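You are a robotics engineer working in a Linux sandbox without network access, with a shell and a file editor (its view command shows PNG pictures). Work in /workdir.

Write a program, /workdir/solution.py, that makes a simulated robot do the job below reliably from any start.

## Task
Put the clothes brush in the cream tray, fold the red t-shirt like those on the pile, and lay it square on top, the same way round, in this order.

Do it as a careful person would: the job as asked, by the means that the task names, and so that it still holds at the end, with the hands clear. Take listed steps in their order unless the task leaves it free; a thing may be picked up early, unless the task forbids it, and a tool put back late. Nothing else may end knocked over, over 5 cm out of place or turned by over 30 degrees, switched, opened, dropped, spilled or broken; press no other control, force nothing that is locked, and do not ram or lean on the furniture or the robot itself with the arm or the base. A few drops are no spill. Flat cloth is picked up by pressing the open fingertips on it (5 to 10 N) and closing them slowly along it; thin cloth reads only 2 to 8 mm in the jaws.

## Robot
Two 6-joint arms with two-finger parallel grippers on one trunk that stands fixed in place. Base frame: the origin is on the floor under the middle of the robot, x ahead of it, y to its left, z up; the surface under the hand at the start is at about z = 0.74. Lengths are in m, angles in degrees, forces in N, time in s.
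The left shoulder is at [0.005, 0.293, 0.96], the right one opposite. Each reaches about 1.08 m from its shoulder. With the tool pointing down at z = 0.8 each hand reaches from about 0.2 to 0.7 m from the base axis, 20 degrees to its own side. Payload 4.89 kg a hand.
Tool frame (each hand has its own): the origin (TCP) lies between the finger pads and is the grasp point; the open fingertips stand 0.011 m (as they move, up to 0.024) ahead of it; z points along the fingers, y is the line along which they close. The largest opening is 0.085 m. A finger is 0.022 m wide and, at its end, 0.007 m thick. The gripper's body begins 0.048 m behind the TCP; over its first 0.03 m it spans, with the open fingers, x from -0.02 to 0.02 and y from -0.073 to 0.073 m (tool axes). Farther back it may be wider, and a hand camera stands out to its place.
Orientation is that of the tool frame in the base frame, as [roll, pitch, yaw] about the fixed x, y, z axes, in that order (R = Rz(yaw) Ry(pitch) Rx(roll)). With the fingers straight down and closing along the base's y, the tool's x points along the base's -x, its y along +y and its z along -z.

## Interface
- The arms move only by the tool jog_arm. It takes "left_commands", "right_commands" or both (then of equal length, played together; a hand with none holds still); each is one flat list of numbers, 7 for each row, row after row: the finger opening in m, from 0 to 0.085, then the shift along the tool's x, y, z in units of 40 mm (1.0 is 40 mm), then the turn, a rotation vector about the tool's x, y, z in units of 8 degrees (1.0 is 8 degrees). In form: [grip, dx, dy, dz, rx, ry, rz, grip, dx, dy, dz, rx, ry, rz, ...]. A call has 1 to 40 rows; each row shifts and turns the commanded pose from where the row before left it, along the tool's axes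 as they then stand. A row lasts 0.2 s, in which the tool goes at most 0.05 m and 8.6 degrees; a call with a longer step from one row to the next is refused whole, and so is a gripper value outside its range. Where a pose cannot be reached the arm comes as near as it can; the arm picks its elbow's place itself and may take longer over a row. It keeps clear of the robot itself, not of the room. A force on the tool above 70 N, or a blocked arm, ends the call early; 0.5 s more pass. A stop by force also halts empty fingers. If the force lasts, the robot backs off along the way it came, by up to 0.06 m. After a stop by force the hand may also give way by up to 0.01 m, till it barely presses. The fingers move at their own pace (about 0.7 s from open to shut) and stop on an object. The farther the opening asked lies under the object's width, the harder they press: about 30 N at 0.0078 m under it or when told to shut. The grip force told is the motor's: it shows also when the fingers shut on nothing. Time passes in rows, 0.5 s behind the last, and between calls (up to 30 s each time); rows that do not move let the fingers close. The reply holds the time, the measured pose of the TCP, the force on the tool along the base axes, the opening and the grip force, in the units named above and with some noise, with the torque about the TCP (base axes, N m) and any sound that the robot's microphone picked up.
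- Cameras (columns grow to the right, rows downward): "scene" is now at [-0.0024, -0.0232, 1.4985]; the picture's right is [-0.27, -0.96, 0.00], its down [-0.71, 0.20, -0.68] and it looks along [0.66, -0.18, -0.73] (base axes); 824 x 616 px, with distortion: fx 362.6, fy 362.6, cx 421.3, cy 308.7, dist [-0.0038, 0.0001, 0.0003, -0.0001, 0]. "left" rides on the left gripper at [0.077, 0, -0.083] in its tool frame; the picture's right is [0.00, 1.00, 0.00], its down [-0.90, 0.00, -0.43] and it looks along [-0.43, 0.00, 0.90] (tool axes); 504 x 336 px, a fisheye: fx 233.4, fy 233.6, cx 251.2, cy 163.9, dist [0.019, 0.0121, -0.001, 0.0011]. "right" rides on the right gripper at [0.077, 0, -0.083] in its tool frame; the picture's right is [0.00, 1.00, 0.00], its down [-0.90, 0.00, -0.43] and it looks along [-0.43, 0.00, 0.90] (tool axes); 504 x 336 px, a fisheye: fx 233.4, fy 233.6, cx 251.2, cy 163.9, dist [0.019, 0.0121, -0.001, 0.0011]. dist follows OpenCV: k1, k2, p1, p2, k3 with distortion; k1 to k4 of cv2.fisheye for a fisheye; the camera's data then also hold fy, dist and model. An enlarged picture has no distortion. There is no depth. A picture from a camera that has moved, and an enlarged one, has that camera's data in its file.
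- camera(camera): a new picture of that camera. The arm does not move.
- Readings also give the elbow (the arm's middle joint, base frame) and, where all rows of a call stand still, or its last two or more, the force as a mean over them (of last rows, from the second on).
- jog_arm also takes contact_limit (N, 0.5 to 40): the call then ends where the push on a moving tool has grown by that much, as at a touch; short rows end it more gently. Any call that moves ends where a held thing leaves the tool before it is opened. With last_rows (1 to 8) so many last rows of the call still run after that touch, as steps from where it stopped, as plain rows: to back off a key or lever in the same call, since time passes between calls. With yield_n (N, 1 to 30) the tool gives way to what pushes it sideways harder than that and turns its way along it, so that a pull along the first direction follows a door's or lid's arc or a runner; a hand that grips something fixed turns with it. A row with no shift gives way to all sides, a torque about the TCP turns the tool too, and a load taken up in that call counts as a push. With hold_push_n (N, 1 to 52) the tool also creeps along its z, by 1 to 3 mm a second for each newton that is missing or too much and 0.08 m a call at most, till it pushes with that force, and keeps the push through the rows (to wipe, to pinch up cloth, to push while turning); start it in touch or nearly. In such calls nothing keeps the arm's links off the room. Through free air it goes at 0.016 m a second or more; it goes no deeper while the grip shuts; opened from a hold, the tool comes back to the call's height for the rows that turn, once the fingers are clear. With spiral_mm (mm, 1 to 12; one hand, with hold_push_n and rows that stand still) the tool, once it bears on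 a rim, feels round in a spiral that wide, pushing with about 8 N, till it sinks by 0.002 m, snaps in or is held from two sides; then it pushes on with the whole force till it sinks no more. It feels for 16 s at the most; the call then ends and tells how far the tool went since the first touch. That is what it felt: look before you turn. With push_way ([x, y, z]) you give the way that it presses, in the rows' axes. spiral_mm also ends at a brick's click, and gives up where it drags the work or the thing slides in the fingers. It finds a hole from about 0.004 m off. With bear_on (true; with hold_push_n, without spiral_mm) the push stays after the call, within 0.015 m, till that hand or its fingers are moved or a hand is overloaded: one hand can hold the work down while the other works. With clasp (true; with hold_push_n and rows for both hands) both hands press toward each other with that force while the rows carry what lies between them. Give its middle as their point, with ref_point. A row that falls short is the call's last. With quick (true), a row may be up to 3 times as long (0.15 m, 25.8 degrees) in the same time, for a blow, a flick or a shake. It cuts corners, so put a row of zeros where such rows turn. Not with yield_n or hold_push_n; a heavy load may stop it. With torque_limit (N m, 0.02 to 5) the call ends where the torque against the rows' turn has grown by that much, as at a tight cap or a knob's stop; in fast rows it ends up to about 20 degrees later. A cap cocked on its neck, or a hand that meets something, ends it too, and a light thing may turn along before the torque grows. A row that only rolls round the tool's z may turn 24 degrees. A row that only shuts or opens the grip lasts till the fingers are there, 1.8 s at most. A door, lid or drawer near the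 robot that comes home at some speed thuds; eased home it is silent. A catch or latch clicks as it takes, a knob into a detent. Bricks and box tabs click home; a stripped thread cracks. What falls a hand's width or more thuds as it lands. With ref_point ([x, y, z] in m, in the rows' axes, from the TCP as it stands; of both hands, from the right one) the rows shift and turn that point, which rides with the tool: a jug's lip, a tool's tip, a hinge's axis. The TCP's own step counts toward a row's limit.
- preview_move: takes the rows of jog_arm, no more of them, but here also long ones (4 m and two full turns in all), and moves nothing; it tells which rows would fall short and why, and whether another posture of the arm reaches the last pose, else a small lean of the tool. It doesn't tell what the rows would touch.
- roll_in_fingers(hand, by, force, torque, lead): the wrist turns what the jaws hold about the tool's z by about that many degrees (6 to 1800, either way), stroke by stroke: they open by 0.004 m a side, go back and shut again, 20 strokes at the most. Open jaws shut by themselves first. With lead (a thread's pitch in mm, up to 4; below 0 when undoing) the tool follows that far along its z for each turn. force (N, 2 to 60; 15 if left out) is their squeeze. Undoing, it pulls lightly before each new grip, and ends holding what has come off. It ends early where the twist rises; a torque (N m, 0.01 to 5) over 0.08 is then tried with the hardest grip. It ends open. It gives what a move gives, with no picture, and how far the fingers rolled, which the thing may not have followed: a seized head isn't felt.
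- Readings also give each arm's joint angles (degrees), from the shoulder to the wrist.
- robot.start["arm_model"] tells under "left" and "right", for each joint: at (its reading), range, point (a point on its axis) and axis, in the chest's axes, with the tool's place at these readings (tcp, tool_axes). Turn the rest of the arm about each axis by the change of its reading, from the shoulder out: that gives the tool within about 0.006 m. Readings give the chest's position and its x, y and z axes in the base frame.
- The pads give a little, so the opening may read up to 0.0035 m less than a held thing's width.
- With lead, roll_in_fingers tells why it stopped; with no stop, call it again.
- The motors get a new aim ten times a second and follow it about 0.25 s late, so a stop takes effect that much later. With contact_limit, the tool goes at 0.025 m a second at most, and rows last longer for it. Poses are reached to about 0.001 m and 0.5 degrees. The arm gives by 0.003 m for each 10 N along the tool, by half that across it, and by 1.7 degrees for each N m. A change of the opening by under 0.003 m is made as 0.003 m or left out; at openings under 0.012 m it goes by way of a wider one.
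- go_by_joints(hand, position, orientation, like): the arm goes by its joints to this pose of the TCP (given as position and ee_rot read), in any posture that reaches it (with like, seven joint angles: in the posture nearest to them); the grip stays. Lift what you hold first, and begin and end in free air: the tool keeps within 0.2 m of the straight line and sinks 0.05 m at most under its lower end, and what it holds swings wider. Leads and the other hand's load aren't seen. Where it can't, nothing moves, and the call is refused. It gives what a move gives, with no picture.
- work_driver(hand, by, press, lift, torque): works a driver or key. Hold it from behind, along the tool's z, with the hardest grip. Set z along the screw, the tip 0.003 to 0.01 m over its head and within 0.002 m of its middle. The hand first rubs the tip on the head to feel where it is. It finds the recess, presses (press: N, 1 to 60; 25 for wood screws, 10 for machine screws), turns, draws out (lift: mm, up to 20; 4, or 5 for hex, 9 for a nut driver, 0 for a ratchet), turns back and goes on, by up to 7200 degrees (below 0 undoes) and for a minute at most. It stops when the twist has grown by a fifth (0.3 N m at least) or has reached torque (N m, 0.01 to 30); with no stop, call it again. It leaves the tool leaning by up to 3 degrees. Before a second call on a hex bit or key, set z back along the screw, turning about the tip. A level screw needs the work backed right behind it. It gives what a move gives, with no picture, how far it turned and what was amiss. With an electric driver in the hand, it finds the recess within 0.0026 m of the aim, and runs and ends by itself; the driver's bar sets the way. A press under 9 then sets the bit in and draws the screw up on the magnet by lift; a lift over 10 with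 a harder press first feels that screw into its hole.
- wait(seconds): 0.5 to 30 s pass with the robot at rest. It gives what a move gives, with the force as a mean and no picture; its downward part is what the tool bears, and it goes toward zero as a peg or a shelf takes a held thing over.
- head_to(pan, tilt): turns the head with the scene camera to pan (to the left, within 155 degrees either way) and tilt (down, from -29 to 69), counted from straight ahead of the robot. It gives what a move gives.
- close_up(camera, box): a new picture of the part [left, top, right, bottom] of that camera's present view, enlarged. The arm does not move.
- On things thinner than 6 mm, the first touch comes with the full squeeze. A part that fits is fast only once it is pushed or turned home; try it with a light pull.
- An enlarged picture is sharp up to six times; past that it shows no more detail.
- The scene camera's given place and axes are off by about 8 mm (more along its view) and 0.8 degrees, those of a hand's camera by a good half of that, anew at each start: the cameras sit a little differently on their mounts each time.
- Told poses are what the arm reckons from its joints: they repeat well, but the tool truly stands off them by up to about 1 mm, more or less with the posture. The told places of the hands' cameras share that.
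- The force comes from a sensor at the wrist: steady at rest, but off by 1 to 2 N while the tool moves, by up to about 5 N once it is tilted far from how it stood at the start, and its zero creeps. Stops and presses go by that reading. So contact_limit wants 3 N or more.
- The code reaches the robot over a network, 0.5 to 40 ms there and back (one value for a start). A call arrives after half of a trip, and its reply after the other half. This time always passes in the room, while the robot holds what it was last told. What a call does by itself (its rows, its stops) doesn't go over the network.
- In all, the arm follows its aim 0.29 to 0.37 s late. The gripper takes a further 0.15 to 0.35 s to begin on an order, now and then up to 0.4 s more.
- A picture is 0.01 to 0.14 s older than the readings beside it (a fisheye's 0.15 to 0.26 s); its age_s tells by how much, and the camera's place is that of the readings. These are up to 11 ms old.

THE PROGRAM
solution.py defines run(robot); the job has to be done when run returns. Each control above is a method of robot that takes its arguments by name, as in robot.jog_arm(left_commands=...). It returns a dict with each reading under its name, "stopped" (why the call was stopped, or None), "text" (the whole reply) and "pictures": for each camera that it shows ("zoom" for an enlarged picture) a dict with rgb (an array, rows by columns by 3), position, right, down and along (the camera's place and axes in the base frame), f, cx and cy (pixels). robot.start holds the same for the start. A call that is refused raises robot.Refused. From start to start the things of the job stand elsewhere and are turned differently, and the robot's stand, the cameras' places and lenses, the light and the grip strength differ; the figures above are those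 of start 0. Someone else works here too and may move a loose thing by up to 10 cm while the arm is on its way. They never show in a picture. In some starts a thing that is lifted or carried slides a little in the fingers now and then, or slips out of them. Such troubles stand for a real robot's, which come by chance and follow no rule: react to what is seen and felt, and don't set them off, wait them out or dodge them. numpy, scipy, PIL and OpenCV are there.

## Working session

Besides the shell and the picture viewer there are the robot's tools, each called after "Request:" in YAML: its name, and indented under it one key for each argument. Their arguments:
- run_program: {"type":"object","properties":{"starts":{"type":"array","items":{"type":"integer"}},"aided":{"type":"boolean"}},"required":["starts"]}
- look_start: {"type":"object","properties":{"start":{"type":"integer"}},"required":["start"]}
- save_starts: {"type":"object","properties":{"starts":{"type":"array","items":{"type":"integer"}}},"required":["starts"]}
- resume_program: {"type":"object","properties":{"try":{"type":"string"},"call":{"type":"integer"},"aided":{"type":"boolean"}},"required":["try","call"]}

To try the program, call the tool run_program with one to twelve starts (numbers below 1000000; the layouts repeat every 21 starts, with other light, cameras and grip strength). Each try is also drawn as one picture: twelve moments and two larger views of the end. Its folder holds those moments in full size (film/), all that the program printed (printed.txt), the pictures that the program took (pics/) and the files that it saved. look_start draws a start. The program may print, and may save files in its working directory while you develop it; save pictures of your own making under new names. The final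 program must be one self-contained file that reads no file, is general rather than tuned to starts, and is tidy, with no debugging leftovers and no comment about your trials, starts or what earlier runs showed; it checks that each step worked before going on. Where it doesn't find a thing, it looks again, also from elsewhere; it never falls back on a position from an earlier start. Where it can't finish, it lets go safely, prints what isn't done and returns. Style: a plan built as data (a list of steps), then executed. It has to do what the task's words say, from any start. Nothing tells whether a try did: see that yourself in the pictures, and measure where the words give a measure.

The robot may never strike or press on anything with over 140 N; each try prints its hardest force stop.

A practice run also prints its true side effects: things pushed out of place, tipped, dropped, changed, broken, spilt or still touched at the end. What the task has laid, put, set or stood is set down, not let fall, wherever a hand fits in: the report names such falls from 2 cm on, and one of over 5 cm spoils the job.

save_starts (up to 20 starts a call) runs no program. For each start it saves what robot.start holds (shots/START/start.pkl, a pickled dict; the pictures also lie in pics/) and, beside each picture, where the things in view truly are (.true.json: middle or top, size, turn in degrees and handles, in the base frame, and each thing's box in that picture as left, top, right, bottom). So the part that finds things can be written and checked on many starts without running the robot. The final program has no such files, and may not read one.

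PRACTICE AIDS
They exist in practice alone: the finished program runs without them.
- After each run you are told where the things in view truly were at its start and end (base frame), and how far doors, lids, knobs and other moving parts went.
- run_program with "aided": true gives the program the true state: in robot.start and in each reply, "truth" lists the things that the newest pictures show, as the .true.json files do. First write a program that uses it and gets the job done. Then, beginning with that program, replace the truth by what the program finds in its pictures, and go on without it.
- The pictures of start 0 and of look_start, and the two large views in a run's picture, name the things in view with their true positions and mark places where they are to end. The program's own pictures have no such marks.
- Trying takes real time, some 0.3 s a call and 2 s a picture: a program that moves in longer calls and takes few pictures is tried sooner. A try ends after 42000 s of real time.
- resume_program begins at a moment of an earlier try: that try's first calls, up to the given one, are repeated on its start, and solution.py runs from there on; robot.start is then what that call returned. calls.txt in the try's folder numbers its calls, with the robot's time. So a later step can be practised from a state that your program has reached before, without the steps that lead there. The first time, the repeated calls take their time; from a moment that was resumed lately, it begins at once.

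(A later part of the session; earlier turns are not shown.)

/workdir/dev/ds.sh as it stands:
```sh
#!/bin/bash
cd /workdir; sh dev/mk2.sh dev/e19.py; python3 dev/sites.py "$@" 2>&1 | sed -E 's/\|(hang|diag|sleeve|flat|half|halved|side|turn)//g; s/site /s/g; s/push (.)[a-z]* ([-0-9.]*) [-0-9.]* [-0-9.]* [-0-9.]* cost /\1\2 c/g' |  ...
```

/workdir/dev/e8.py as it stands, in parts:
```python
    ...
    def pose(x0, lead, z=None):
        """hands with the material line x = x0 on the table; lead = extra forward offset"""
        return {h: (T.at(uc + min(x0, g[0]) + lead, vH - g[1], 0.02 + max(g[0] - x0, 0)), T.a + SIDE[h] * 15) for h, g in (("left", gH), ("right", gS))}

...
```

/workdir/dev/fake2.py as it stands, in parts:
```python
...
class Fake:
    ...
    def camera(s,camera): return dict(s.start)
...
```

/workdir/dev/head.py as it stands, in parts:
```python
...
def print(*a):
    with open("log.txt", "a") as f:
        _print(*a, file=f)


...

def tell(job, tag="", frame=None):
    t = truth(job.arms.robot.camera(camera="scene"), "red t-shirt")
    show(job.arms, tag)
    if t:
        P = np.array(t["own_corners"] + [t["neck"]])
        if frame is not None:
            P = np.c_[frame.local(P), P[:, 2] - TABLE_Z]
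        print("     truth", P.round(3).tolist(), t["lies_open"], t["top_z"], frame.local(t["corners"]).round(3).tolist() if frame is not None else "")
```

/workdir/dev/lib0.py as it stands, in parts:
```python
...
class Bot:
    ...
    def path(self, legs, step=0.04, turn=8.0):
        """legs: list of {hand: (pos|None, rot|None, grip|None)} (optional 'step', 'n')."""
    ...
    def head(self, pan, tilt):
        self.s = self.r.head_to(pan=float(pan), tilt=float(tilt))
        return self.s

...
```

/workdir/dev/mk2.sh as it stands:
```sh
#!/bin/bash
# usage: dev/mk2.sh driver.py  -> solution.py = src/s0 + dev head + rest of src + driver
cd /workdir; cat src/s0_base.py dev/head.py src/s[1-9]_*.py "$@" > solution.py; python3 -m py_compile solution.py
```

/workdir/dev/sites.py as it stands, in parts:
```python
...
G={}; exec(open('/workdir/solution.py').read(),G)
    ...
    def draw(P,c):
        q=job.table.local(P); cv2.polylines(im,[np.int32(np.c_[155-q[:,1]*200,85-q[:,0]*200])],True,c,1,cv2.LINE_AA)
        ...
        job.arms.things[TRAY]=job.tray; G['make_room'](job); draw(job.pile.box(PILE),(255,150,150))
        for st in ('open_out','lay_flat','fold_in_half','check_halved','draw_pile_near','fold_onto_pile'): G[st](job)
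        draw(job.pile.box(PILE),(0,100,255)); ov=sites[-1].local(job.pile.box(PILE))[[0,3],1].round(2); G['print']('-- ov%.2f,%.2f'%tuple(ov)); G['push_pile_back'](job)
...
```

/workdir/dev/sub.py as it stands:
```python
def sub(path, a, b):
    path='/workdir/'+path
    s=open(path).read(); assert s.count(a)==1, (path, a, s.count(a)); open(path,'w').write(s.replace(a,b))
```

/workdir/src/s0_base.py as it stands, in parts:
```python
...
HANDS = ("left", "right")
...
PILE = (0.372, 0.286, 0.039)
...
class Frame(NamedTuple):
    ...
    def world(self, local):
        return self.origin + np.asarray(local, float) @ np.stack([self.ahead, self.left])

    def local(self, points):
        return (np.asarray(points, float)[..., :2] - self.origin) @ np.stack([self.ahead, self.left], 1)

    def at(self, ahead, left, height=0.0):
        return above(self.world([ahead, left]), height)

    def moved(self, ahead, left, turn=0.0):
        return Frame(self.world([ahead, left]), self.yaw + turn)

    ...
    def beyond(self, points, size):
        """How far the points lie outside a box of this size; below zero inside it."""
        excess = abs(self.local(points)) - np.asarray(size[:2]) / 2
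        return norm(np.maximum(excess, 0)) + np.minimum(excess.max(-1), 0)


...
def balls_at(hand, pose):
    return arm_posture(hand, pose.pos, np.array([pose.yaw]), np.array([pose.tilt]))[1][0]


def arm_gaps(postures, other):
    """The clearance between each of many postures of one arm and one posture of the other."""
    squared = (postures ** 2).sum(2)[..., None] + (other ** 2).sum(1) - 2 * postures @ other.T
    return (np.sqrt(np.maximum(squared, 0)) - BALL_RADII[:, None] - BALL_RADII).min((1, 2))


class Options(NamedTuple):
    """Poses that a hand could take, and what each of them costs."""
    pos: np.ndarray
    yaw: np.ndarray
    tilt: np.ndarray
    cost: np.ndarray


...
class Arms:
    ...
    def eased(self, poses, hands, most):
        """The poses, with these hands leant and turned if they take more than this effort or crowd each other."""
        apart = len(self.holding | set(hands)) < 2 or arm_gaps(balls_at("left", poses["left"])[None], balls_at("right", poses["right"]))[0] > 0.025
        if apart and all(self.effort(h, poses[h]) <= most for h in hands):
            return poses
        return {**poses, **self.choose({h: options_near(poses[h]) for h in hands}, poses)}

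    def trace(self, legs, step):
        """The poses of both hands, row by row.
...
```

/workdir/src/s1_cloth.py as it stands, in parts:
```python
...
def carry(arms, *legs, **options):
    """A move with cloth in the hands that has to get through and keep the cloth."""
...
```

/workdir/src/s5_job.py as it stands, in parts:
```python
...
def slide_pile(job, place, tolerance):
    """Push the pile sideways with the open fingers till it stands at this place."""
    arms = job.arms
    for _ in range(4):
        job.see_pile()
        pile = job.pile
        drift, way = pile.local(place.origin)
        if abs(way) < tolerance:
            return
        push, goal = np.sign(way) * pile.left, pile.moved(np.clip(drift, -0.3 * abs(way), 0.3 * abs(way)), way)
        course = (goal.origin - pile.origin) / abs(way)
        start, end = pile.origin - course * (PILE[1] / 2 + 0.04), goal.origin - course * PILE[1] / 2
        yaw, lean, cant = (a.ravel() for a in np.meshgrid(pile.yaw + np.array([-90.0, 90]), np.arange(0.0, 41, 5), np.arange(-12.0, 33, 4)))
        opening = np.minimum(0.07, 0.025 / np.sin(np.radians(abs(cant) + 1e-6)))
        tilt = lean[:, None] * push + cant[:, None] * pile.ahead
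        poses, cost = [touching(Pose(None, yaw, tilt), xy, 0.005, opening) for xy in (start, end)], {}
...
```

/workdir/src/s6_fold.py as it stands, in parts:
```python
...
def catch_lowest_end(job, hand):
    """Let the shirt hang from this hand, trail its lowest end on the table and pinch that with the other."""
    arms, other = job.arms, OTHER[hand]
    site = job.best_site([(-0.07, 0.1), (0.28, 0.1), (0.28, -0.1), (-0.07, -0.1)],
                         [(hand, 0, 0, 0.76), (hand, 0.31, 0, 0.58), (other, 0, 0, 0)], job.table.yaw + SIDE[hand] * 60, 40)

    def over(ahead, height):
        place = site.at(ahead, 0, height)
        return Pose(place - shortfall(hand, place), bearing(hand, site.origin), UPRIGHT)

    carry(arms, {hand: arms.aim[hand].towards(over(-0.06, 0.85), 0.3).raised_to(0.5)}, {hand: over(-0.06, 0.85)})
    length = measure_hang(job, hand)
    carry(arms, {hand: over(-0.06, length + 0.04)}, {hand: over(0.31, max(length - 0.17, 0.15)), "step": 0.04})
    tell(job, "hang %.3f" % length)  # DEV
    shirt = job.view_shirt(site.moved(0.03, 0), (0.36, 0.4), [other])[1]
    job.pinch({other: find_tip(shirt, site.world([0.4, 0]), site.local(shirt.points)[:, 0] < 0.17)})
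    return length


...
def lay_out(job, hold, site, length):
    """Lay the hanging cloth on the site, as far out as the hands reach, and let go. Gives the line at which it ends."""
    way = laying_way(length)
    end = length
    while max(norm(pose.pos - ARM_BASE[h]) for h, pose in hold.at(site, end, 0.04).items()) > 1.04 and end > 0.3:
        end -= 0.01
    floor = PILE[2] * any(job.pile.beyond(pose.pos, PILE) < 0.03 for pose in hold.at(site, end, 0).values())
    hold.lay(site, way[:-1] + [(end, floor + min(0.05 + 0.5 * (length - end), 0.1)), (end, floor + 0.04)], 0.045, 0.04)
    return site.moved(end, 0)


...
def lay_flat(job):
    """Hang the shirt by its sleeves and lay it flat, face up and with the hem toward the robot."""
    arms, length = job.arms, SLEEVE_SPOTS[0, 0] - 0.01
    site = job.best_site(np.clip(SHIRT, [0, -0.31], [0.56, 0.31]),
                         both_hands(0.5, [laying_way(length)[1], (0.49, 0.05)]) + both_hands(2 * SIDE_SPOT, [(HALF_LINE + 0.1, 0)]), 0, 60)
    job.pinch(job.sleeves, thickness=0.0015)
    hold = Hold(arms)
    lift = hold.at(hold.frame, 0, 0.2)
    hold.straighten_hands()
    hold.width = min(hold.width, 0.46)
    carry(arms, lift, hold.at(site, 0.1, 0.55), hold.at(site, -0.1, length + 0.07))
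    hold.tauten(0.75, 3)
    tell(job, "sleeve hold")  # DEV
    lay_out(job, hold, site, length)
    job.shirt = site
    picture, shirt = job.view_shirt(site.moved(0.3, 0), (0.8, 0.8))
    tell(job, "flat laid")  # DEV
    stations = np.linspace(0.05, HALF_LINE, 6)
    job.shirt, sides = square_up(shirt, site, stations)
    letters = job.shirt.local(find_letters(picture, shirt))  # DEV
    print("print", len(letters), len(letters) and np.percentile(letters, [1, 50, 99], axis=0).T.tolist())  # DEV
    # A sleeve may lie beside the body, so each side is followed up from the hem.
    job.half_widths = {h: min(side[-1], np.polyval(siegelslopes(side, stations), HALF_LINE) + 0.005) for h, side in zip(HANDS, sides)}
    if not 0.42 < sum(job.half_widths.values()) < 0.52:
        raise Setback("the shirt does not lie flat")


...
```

View /tmp/m.png

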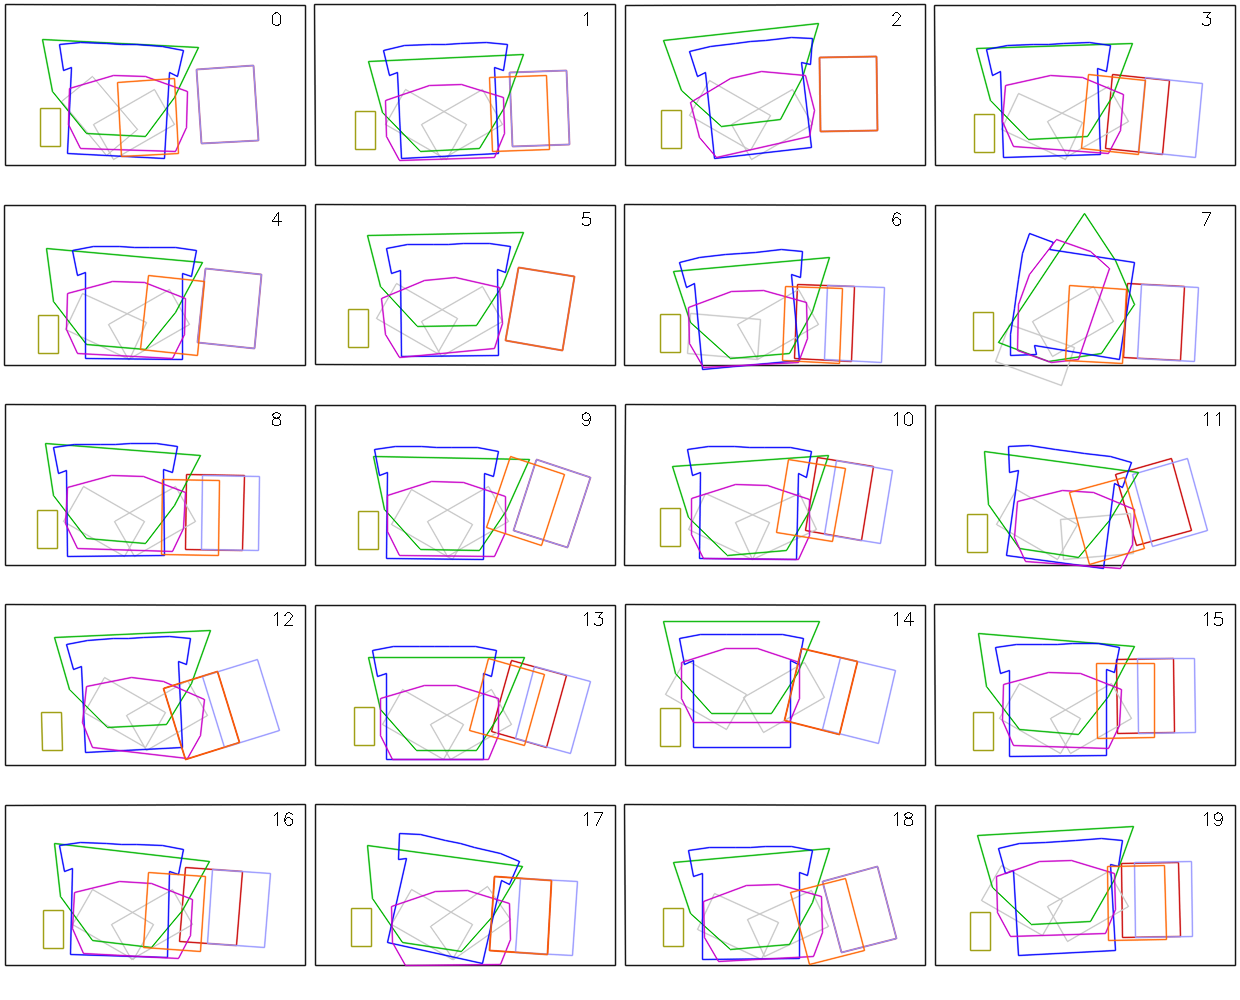

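```bash
cd /workdir && cp /tmp/src_before7/s5_job.py src/s5_job.py && python3 - <<'E'
import sys; sys.path.insert(0,'dev')
from sub import sub
sub('src/s6_fold.py','[(-0.07, 0.1), (0.28, 0.1), (0.28, -0.1), (-0.07, -0.1)]','[(-0.07, 0.1), (0.26, 0.1), (0.26, -0.1), (-0.07, -0.1)]')
E
sh dev/ds.sh 7 11 0 6; grep site /tmp/log7.txt; grep '!!' /tmp/log7.txt | cut -c1-150
```

```text
7 t 192 r-0.069 c2|s12|s170|s103|s55|!!{'arms': 1}|!!{'reach': 1, 'arms': 1}|s120|r0.359 c19|ov-0.09,0.27|r-0.290 c4 {}
11 t 171 r-0.079 c3|s15|s9|s103|s140|s139|r0.329 c103|ov0.04,-0.08|r-0.250 c4 {'arms': 1}
0 t 168 s0|s11|s30|s27|s62|r0.400 c33|ov0.06,0.03|r-0.400 c4 {}
6 t 169 r-0.151 c4|s12|s15|s39|s130|s118|r0.211 c24|ov-0.19,-0.16|r-0.060 c4 {}
   site 12 Frame(origin=array([ 0.641, -0.353]), yaw=-101.25)
   site 170 Frame(origin=array([ 0.534, -0.339]), yaw=48.75)
   site 103 Frame(origin=array([ 0.395, -0.656]), yaw=15)
   site 55 Frame(origin=array([ 0.433, -0.75 ]), yaw=40)
   site 120 Frame(origin=array([ 0.531, -0.616]), yaw=29.375)
   !! arms [-0.047 31.   ] t 82.59999999999998 [array([ 0.27, -0.51,  1.33]), array([ 0.54, -0.89,  1.33])]
   !! reach right [ 0.51 -0.94  1.33] (array([ -82.049,   19.454,   61.986,   27.338,    3.986, -172.986]), 0.700563101456941)
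   !! arms [-0.051  5.   ] t 90.19999999999997 [array([ 0.2 , -0.53,  1.34]), array([ 0.5 , -0.94,  1.34])]
```

View /tmp/m.png

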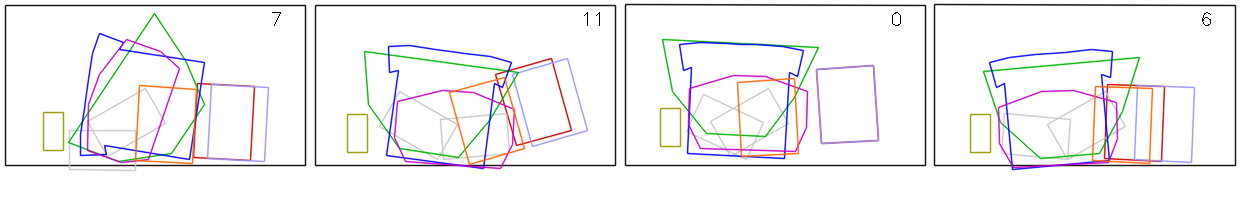

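```bash
cd /workdir && python3 - <<'E'
import sys; sys.path.insert(0,'dev')
from sub import sub
sub('src/s0_base.py','''class Options(NamedTuple):''','''def clearance(poses):
    return arm_gaps(balls_at("left", poses["left"])[None], balls_at("right", poses["right"]))[0]


class Options(NamedTuple):''')
sub('src/s0_base.py','arm_gaps(balls_at("left", poses["left"])[None], balls_at("right", poses["right"]))[0] > 0.025','clearance(poses) > 0.025')
sub('src/s6_fold.py','''    hold.width = min(hold.width, 0.46)
''','''    hold.width = min(hold.width, 0.46)
    for _ in range(10):
        if clearance(arms.eased(hold.at(site, -0.1, length + 0.05), HANDS, 5)) > 0.015:
            break
        site = site.moved(0.02, 0)
''')
sub('dev/sites.py',"        for st in ('open_out','lay_flat','fold_in_half','check_halved','draw_pile_near','fold_onto_pile'): G[st](job)","        for st in ('open_out','lay_flat','fold_in_half','check_halved','draw_pile_near','fold_onto_pile','pat_down'):\n            G[st](job)\n            if st=='lay_flat': draw(job.shirt.world(G['SHIRT']),(0,0,0))")
sub('dev/head.py','def tell(job','''_close_up = None


def log_pile(job):
    T = job.arms.robot.camera(camera="scene").get("truth", [])
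    P = sorted(((t["centre"][2], *job.pile.local(t["centre"]).round(3).tolist(), round(t["yaw"] + 90 - job.pile.yaw)) for t in T if t["name"] == "folded red t-shirt"))
    print("PILES", [p[1:] for p in P])


def tell(job''')
sub('src/s5_job.py','''        pile = job.pile
        drift, way''','''        pile = job.pile
        log_pile(job)  # DEV
        drift, way''')
E
sh dev/ds.sh 7 11 0 6; grep '!!' /tmp/log7.txt | cut -c1-150
```

```text
7 t 211 r-0.069 c2|s12|s170|s103|s55|!!{'arms': 1}|s120|r0.359 c19|ov-0.09,0.27|r-0.290 c4 {}
11 t 191 r-0.079 c3|s15|s9|s103|s140|s139|r0.329 c103|ov0.04,-0.08|r-0.250 c4 {}
0 t 188 s0|s11|s30|s27|s62|r0.400 c33|ov0.06,0.03|r-0.400 c4 {}
6 t 187 r-0.151 c4|s12|s15|s39|s130|s118|r0.211 c24|ov-0.19,-0.16|l-0.060 c4 {}
   !! arms [-0.077 10.   ] t 88.59999999999998 [array([ 0.25, -0.52,  1.36]), array([ 0.53, -0.91,  1.36])]
```

View /tmp/m.png

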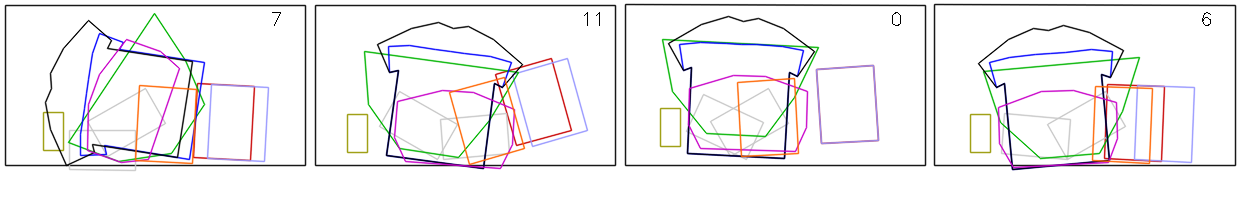

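```bash
cd /workdir && python3 - <<'E'
import sys; sys.path.insert(0,'dev')
from sub import sub
sub('src/s6_fold.py','''        if clearance(arms.eased(hold.at(site, -0.1, length + 0.05), HANDS, 5)) > 0.015:
            break
        site = site.moved(0.02, 0)
    carry(arms, lift, hold.at(site, 0.1, 0.55), hold.at(site, -0.1, length + 0.07))
''','''        legs = lift, hold.at(site, 0.1, 0.55), hold.at(site, -0.1, length + 0.07)
        if min(map(clearance, arms.trace(legs, 0.049)[-12:])) > 0.02:
            break
        site = site.moved(0.02, 0)
    print("   shifted", _)  # DEV
    carry(arms, *legs)
''')
sub('src/s6_fold.py','any(job.pile.beyond(pose.pos, PILE) < 0.03 for pose in hold.at(site, end, 0).values())','any(frame.beyond(pose.pos, size) < 0.03 for size, frame in job.arms.things.items() for pose in hold.at(site, end, 0).values())')
E
sh dev/ds.sh $(seq 0 19) | grep -- '!!\|arms\|reach'; grep '!!' /tmp/log7.txt | cut -c1-150;  for i in $(seq 0 19); do echo -n "$i:"; grep -h "shifted" /tmp/log$i.txt | awk '{printf "%s ", $2}'; done; sh dev/ds.sh 7
```

```text
7 t 212 r-0.069 c2|s12|s170|s103|s55|!!{'arms': 1}|s120|r0.359 c19|ov-0.09,0.27|r-0.290 c4 {}
   !! arms [-0.064 21.   ] t 88.39999999999998 [array([ 0.25, -0.52,  1.35]), array([ 0.55, -0.93,  1.35])]
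0:0 1:0 2:0 3:0 4:0 5:0 6:0 7:4 8:0 9:0 10:0 11:0 12:0 13:0 14:0 15:0 16:0 17:0 18:0 19:0 7 t 212 r-0.069 c2|s12|s170|s103|s55|!!{'arms': 1}|s120|r0.359 c19|ov-0.09,0.27|r-0.290 c4 {}
```

View /tmp/m.png

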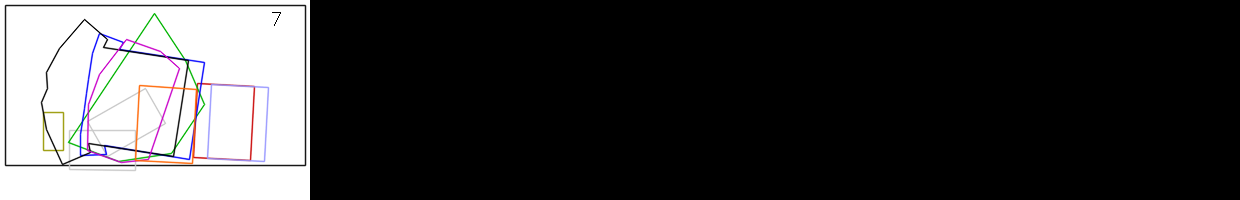

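```bash
cd /workdir && wc -l src/*.py && cat dev/e19.py && cat dev/mk2.sh && cat src/s7_plan.py
```

```text
  400 src/s0_base.py
  123 src/s1_cloth.py
  182 src/s2_camera.py
  144 src/s3_find.py
  109 src/s4_shirt.py
  331 src/s5_job.py
  313 src/s6_fold.py
   59 src/s7_plan.py
 1661 total


def top_view(job):
    pile = job.pile
    job.eyes.clear_view(block(pile, PILE, 0.1))
    T = job.arms.robot.camera(camera="scene").get("truth", [])
    for t in T:
        if t["name"] == "folded red t-shirt" and t["centre"][2] > 0.76:
            pile = Frame(np.array(t["centre"][:2]), t["yaw"] + 90)
    print("true pile", pile, "mine", job.pile)
    tell(job, "end", pile)


PLAN.insert(-1, Step("photo", top_view))
MOST_SETBACKS = 2
#!/bin/bash
# usage: dev/mk2.sh driver.py  -> solution.py = src/s0 + dev head + rest of src + driver
cd /workdir; cat src/s0_base.py dev/head.py src/s[1-9]_*.py "$@" > solution.py; python3 -m py_compile solution.py


# ---------------------------------------------------------------- the plan

class Step(NamedTuple):
    """What is to be done and how; from which step on to try again after a setback (None: from this one), and how often."""
    aim: str
    do: Callable
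    again: Callable = None
    tries: int = 3


PLAN = [
    Step("find the table, the tray and the pile", look_round),
    Step("put the brush in the tray", stow_brush),
    Step("make room beside the pile", make_room),
    Step("open the shirt out", open_out, tries=8),
    Step("lay the shirt flat", lay_flat, again=open_out, tries=6),
    Step("fold the shirt in half", fold_in_half, again=open_out, tries=6),
    Step("get the halved shirt straight and face up", check_halved, again=open_out, tries=6),
    Step("see that the brush is still in the tray", check_brush),
    Step("bring the pile within reach of both hands", draw_pile_near),
    Step("fold the shirt's sides under and lay it on the pile", fold_onto_pile, again=make_room, tries=5),
    Step("pat the folded shirt down", pat_down),
    Step("get the shirt square on the pile", check_fold, again=make_room, tries=4),
]
TIDYING_UP = [Step("push the pile back to its place", push_pile_back)]


def carry_out(job, steps):
    """Do the steps in their order. If one uses up its tries, let go and give those that are not done."""
    index, setbacks = 0, Counter()
    while index < len(steps):
        step = steps[index]
        print("==", step.do.__name__, job.arms.reply["time"])  # DEV
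        try:
            step.do(job)
            index += 1
        except (Setback, job.arms.robot.Refused) as setback:
            print(f"Could not {step.aim}: {setback}.")
            _print("SETBACK", step.do.__name__, setback), tell(job, "failed")  # DEV
            free_hands(job)
            setbacks[step] += 1
            if setbacks.total() >= MOST_SETBACKS:  # DEV
                setbacks[step] = step.tries  # DEV
            if setbacks[step] == step.tries:
                set_down(job)
                break
            index = [s.do for s in steps].index(step.again or step.do)
    return steps[index:]


def run(robot):
    job = Job(robot)
    not_done = carry_out(job, PLAN) + carry_out(job, TIDYING_UP)
    if not_done:
        print("Not done:", "; ".join(step.aim for step in not_done) + ".")
    else:
        print("The brush is in the tray, and the shirt lies folded on the pile.")
```

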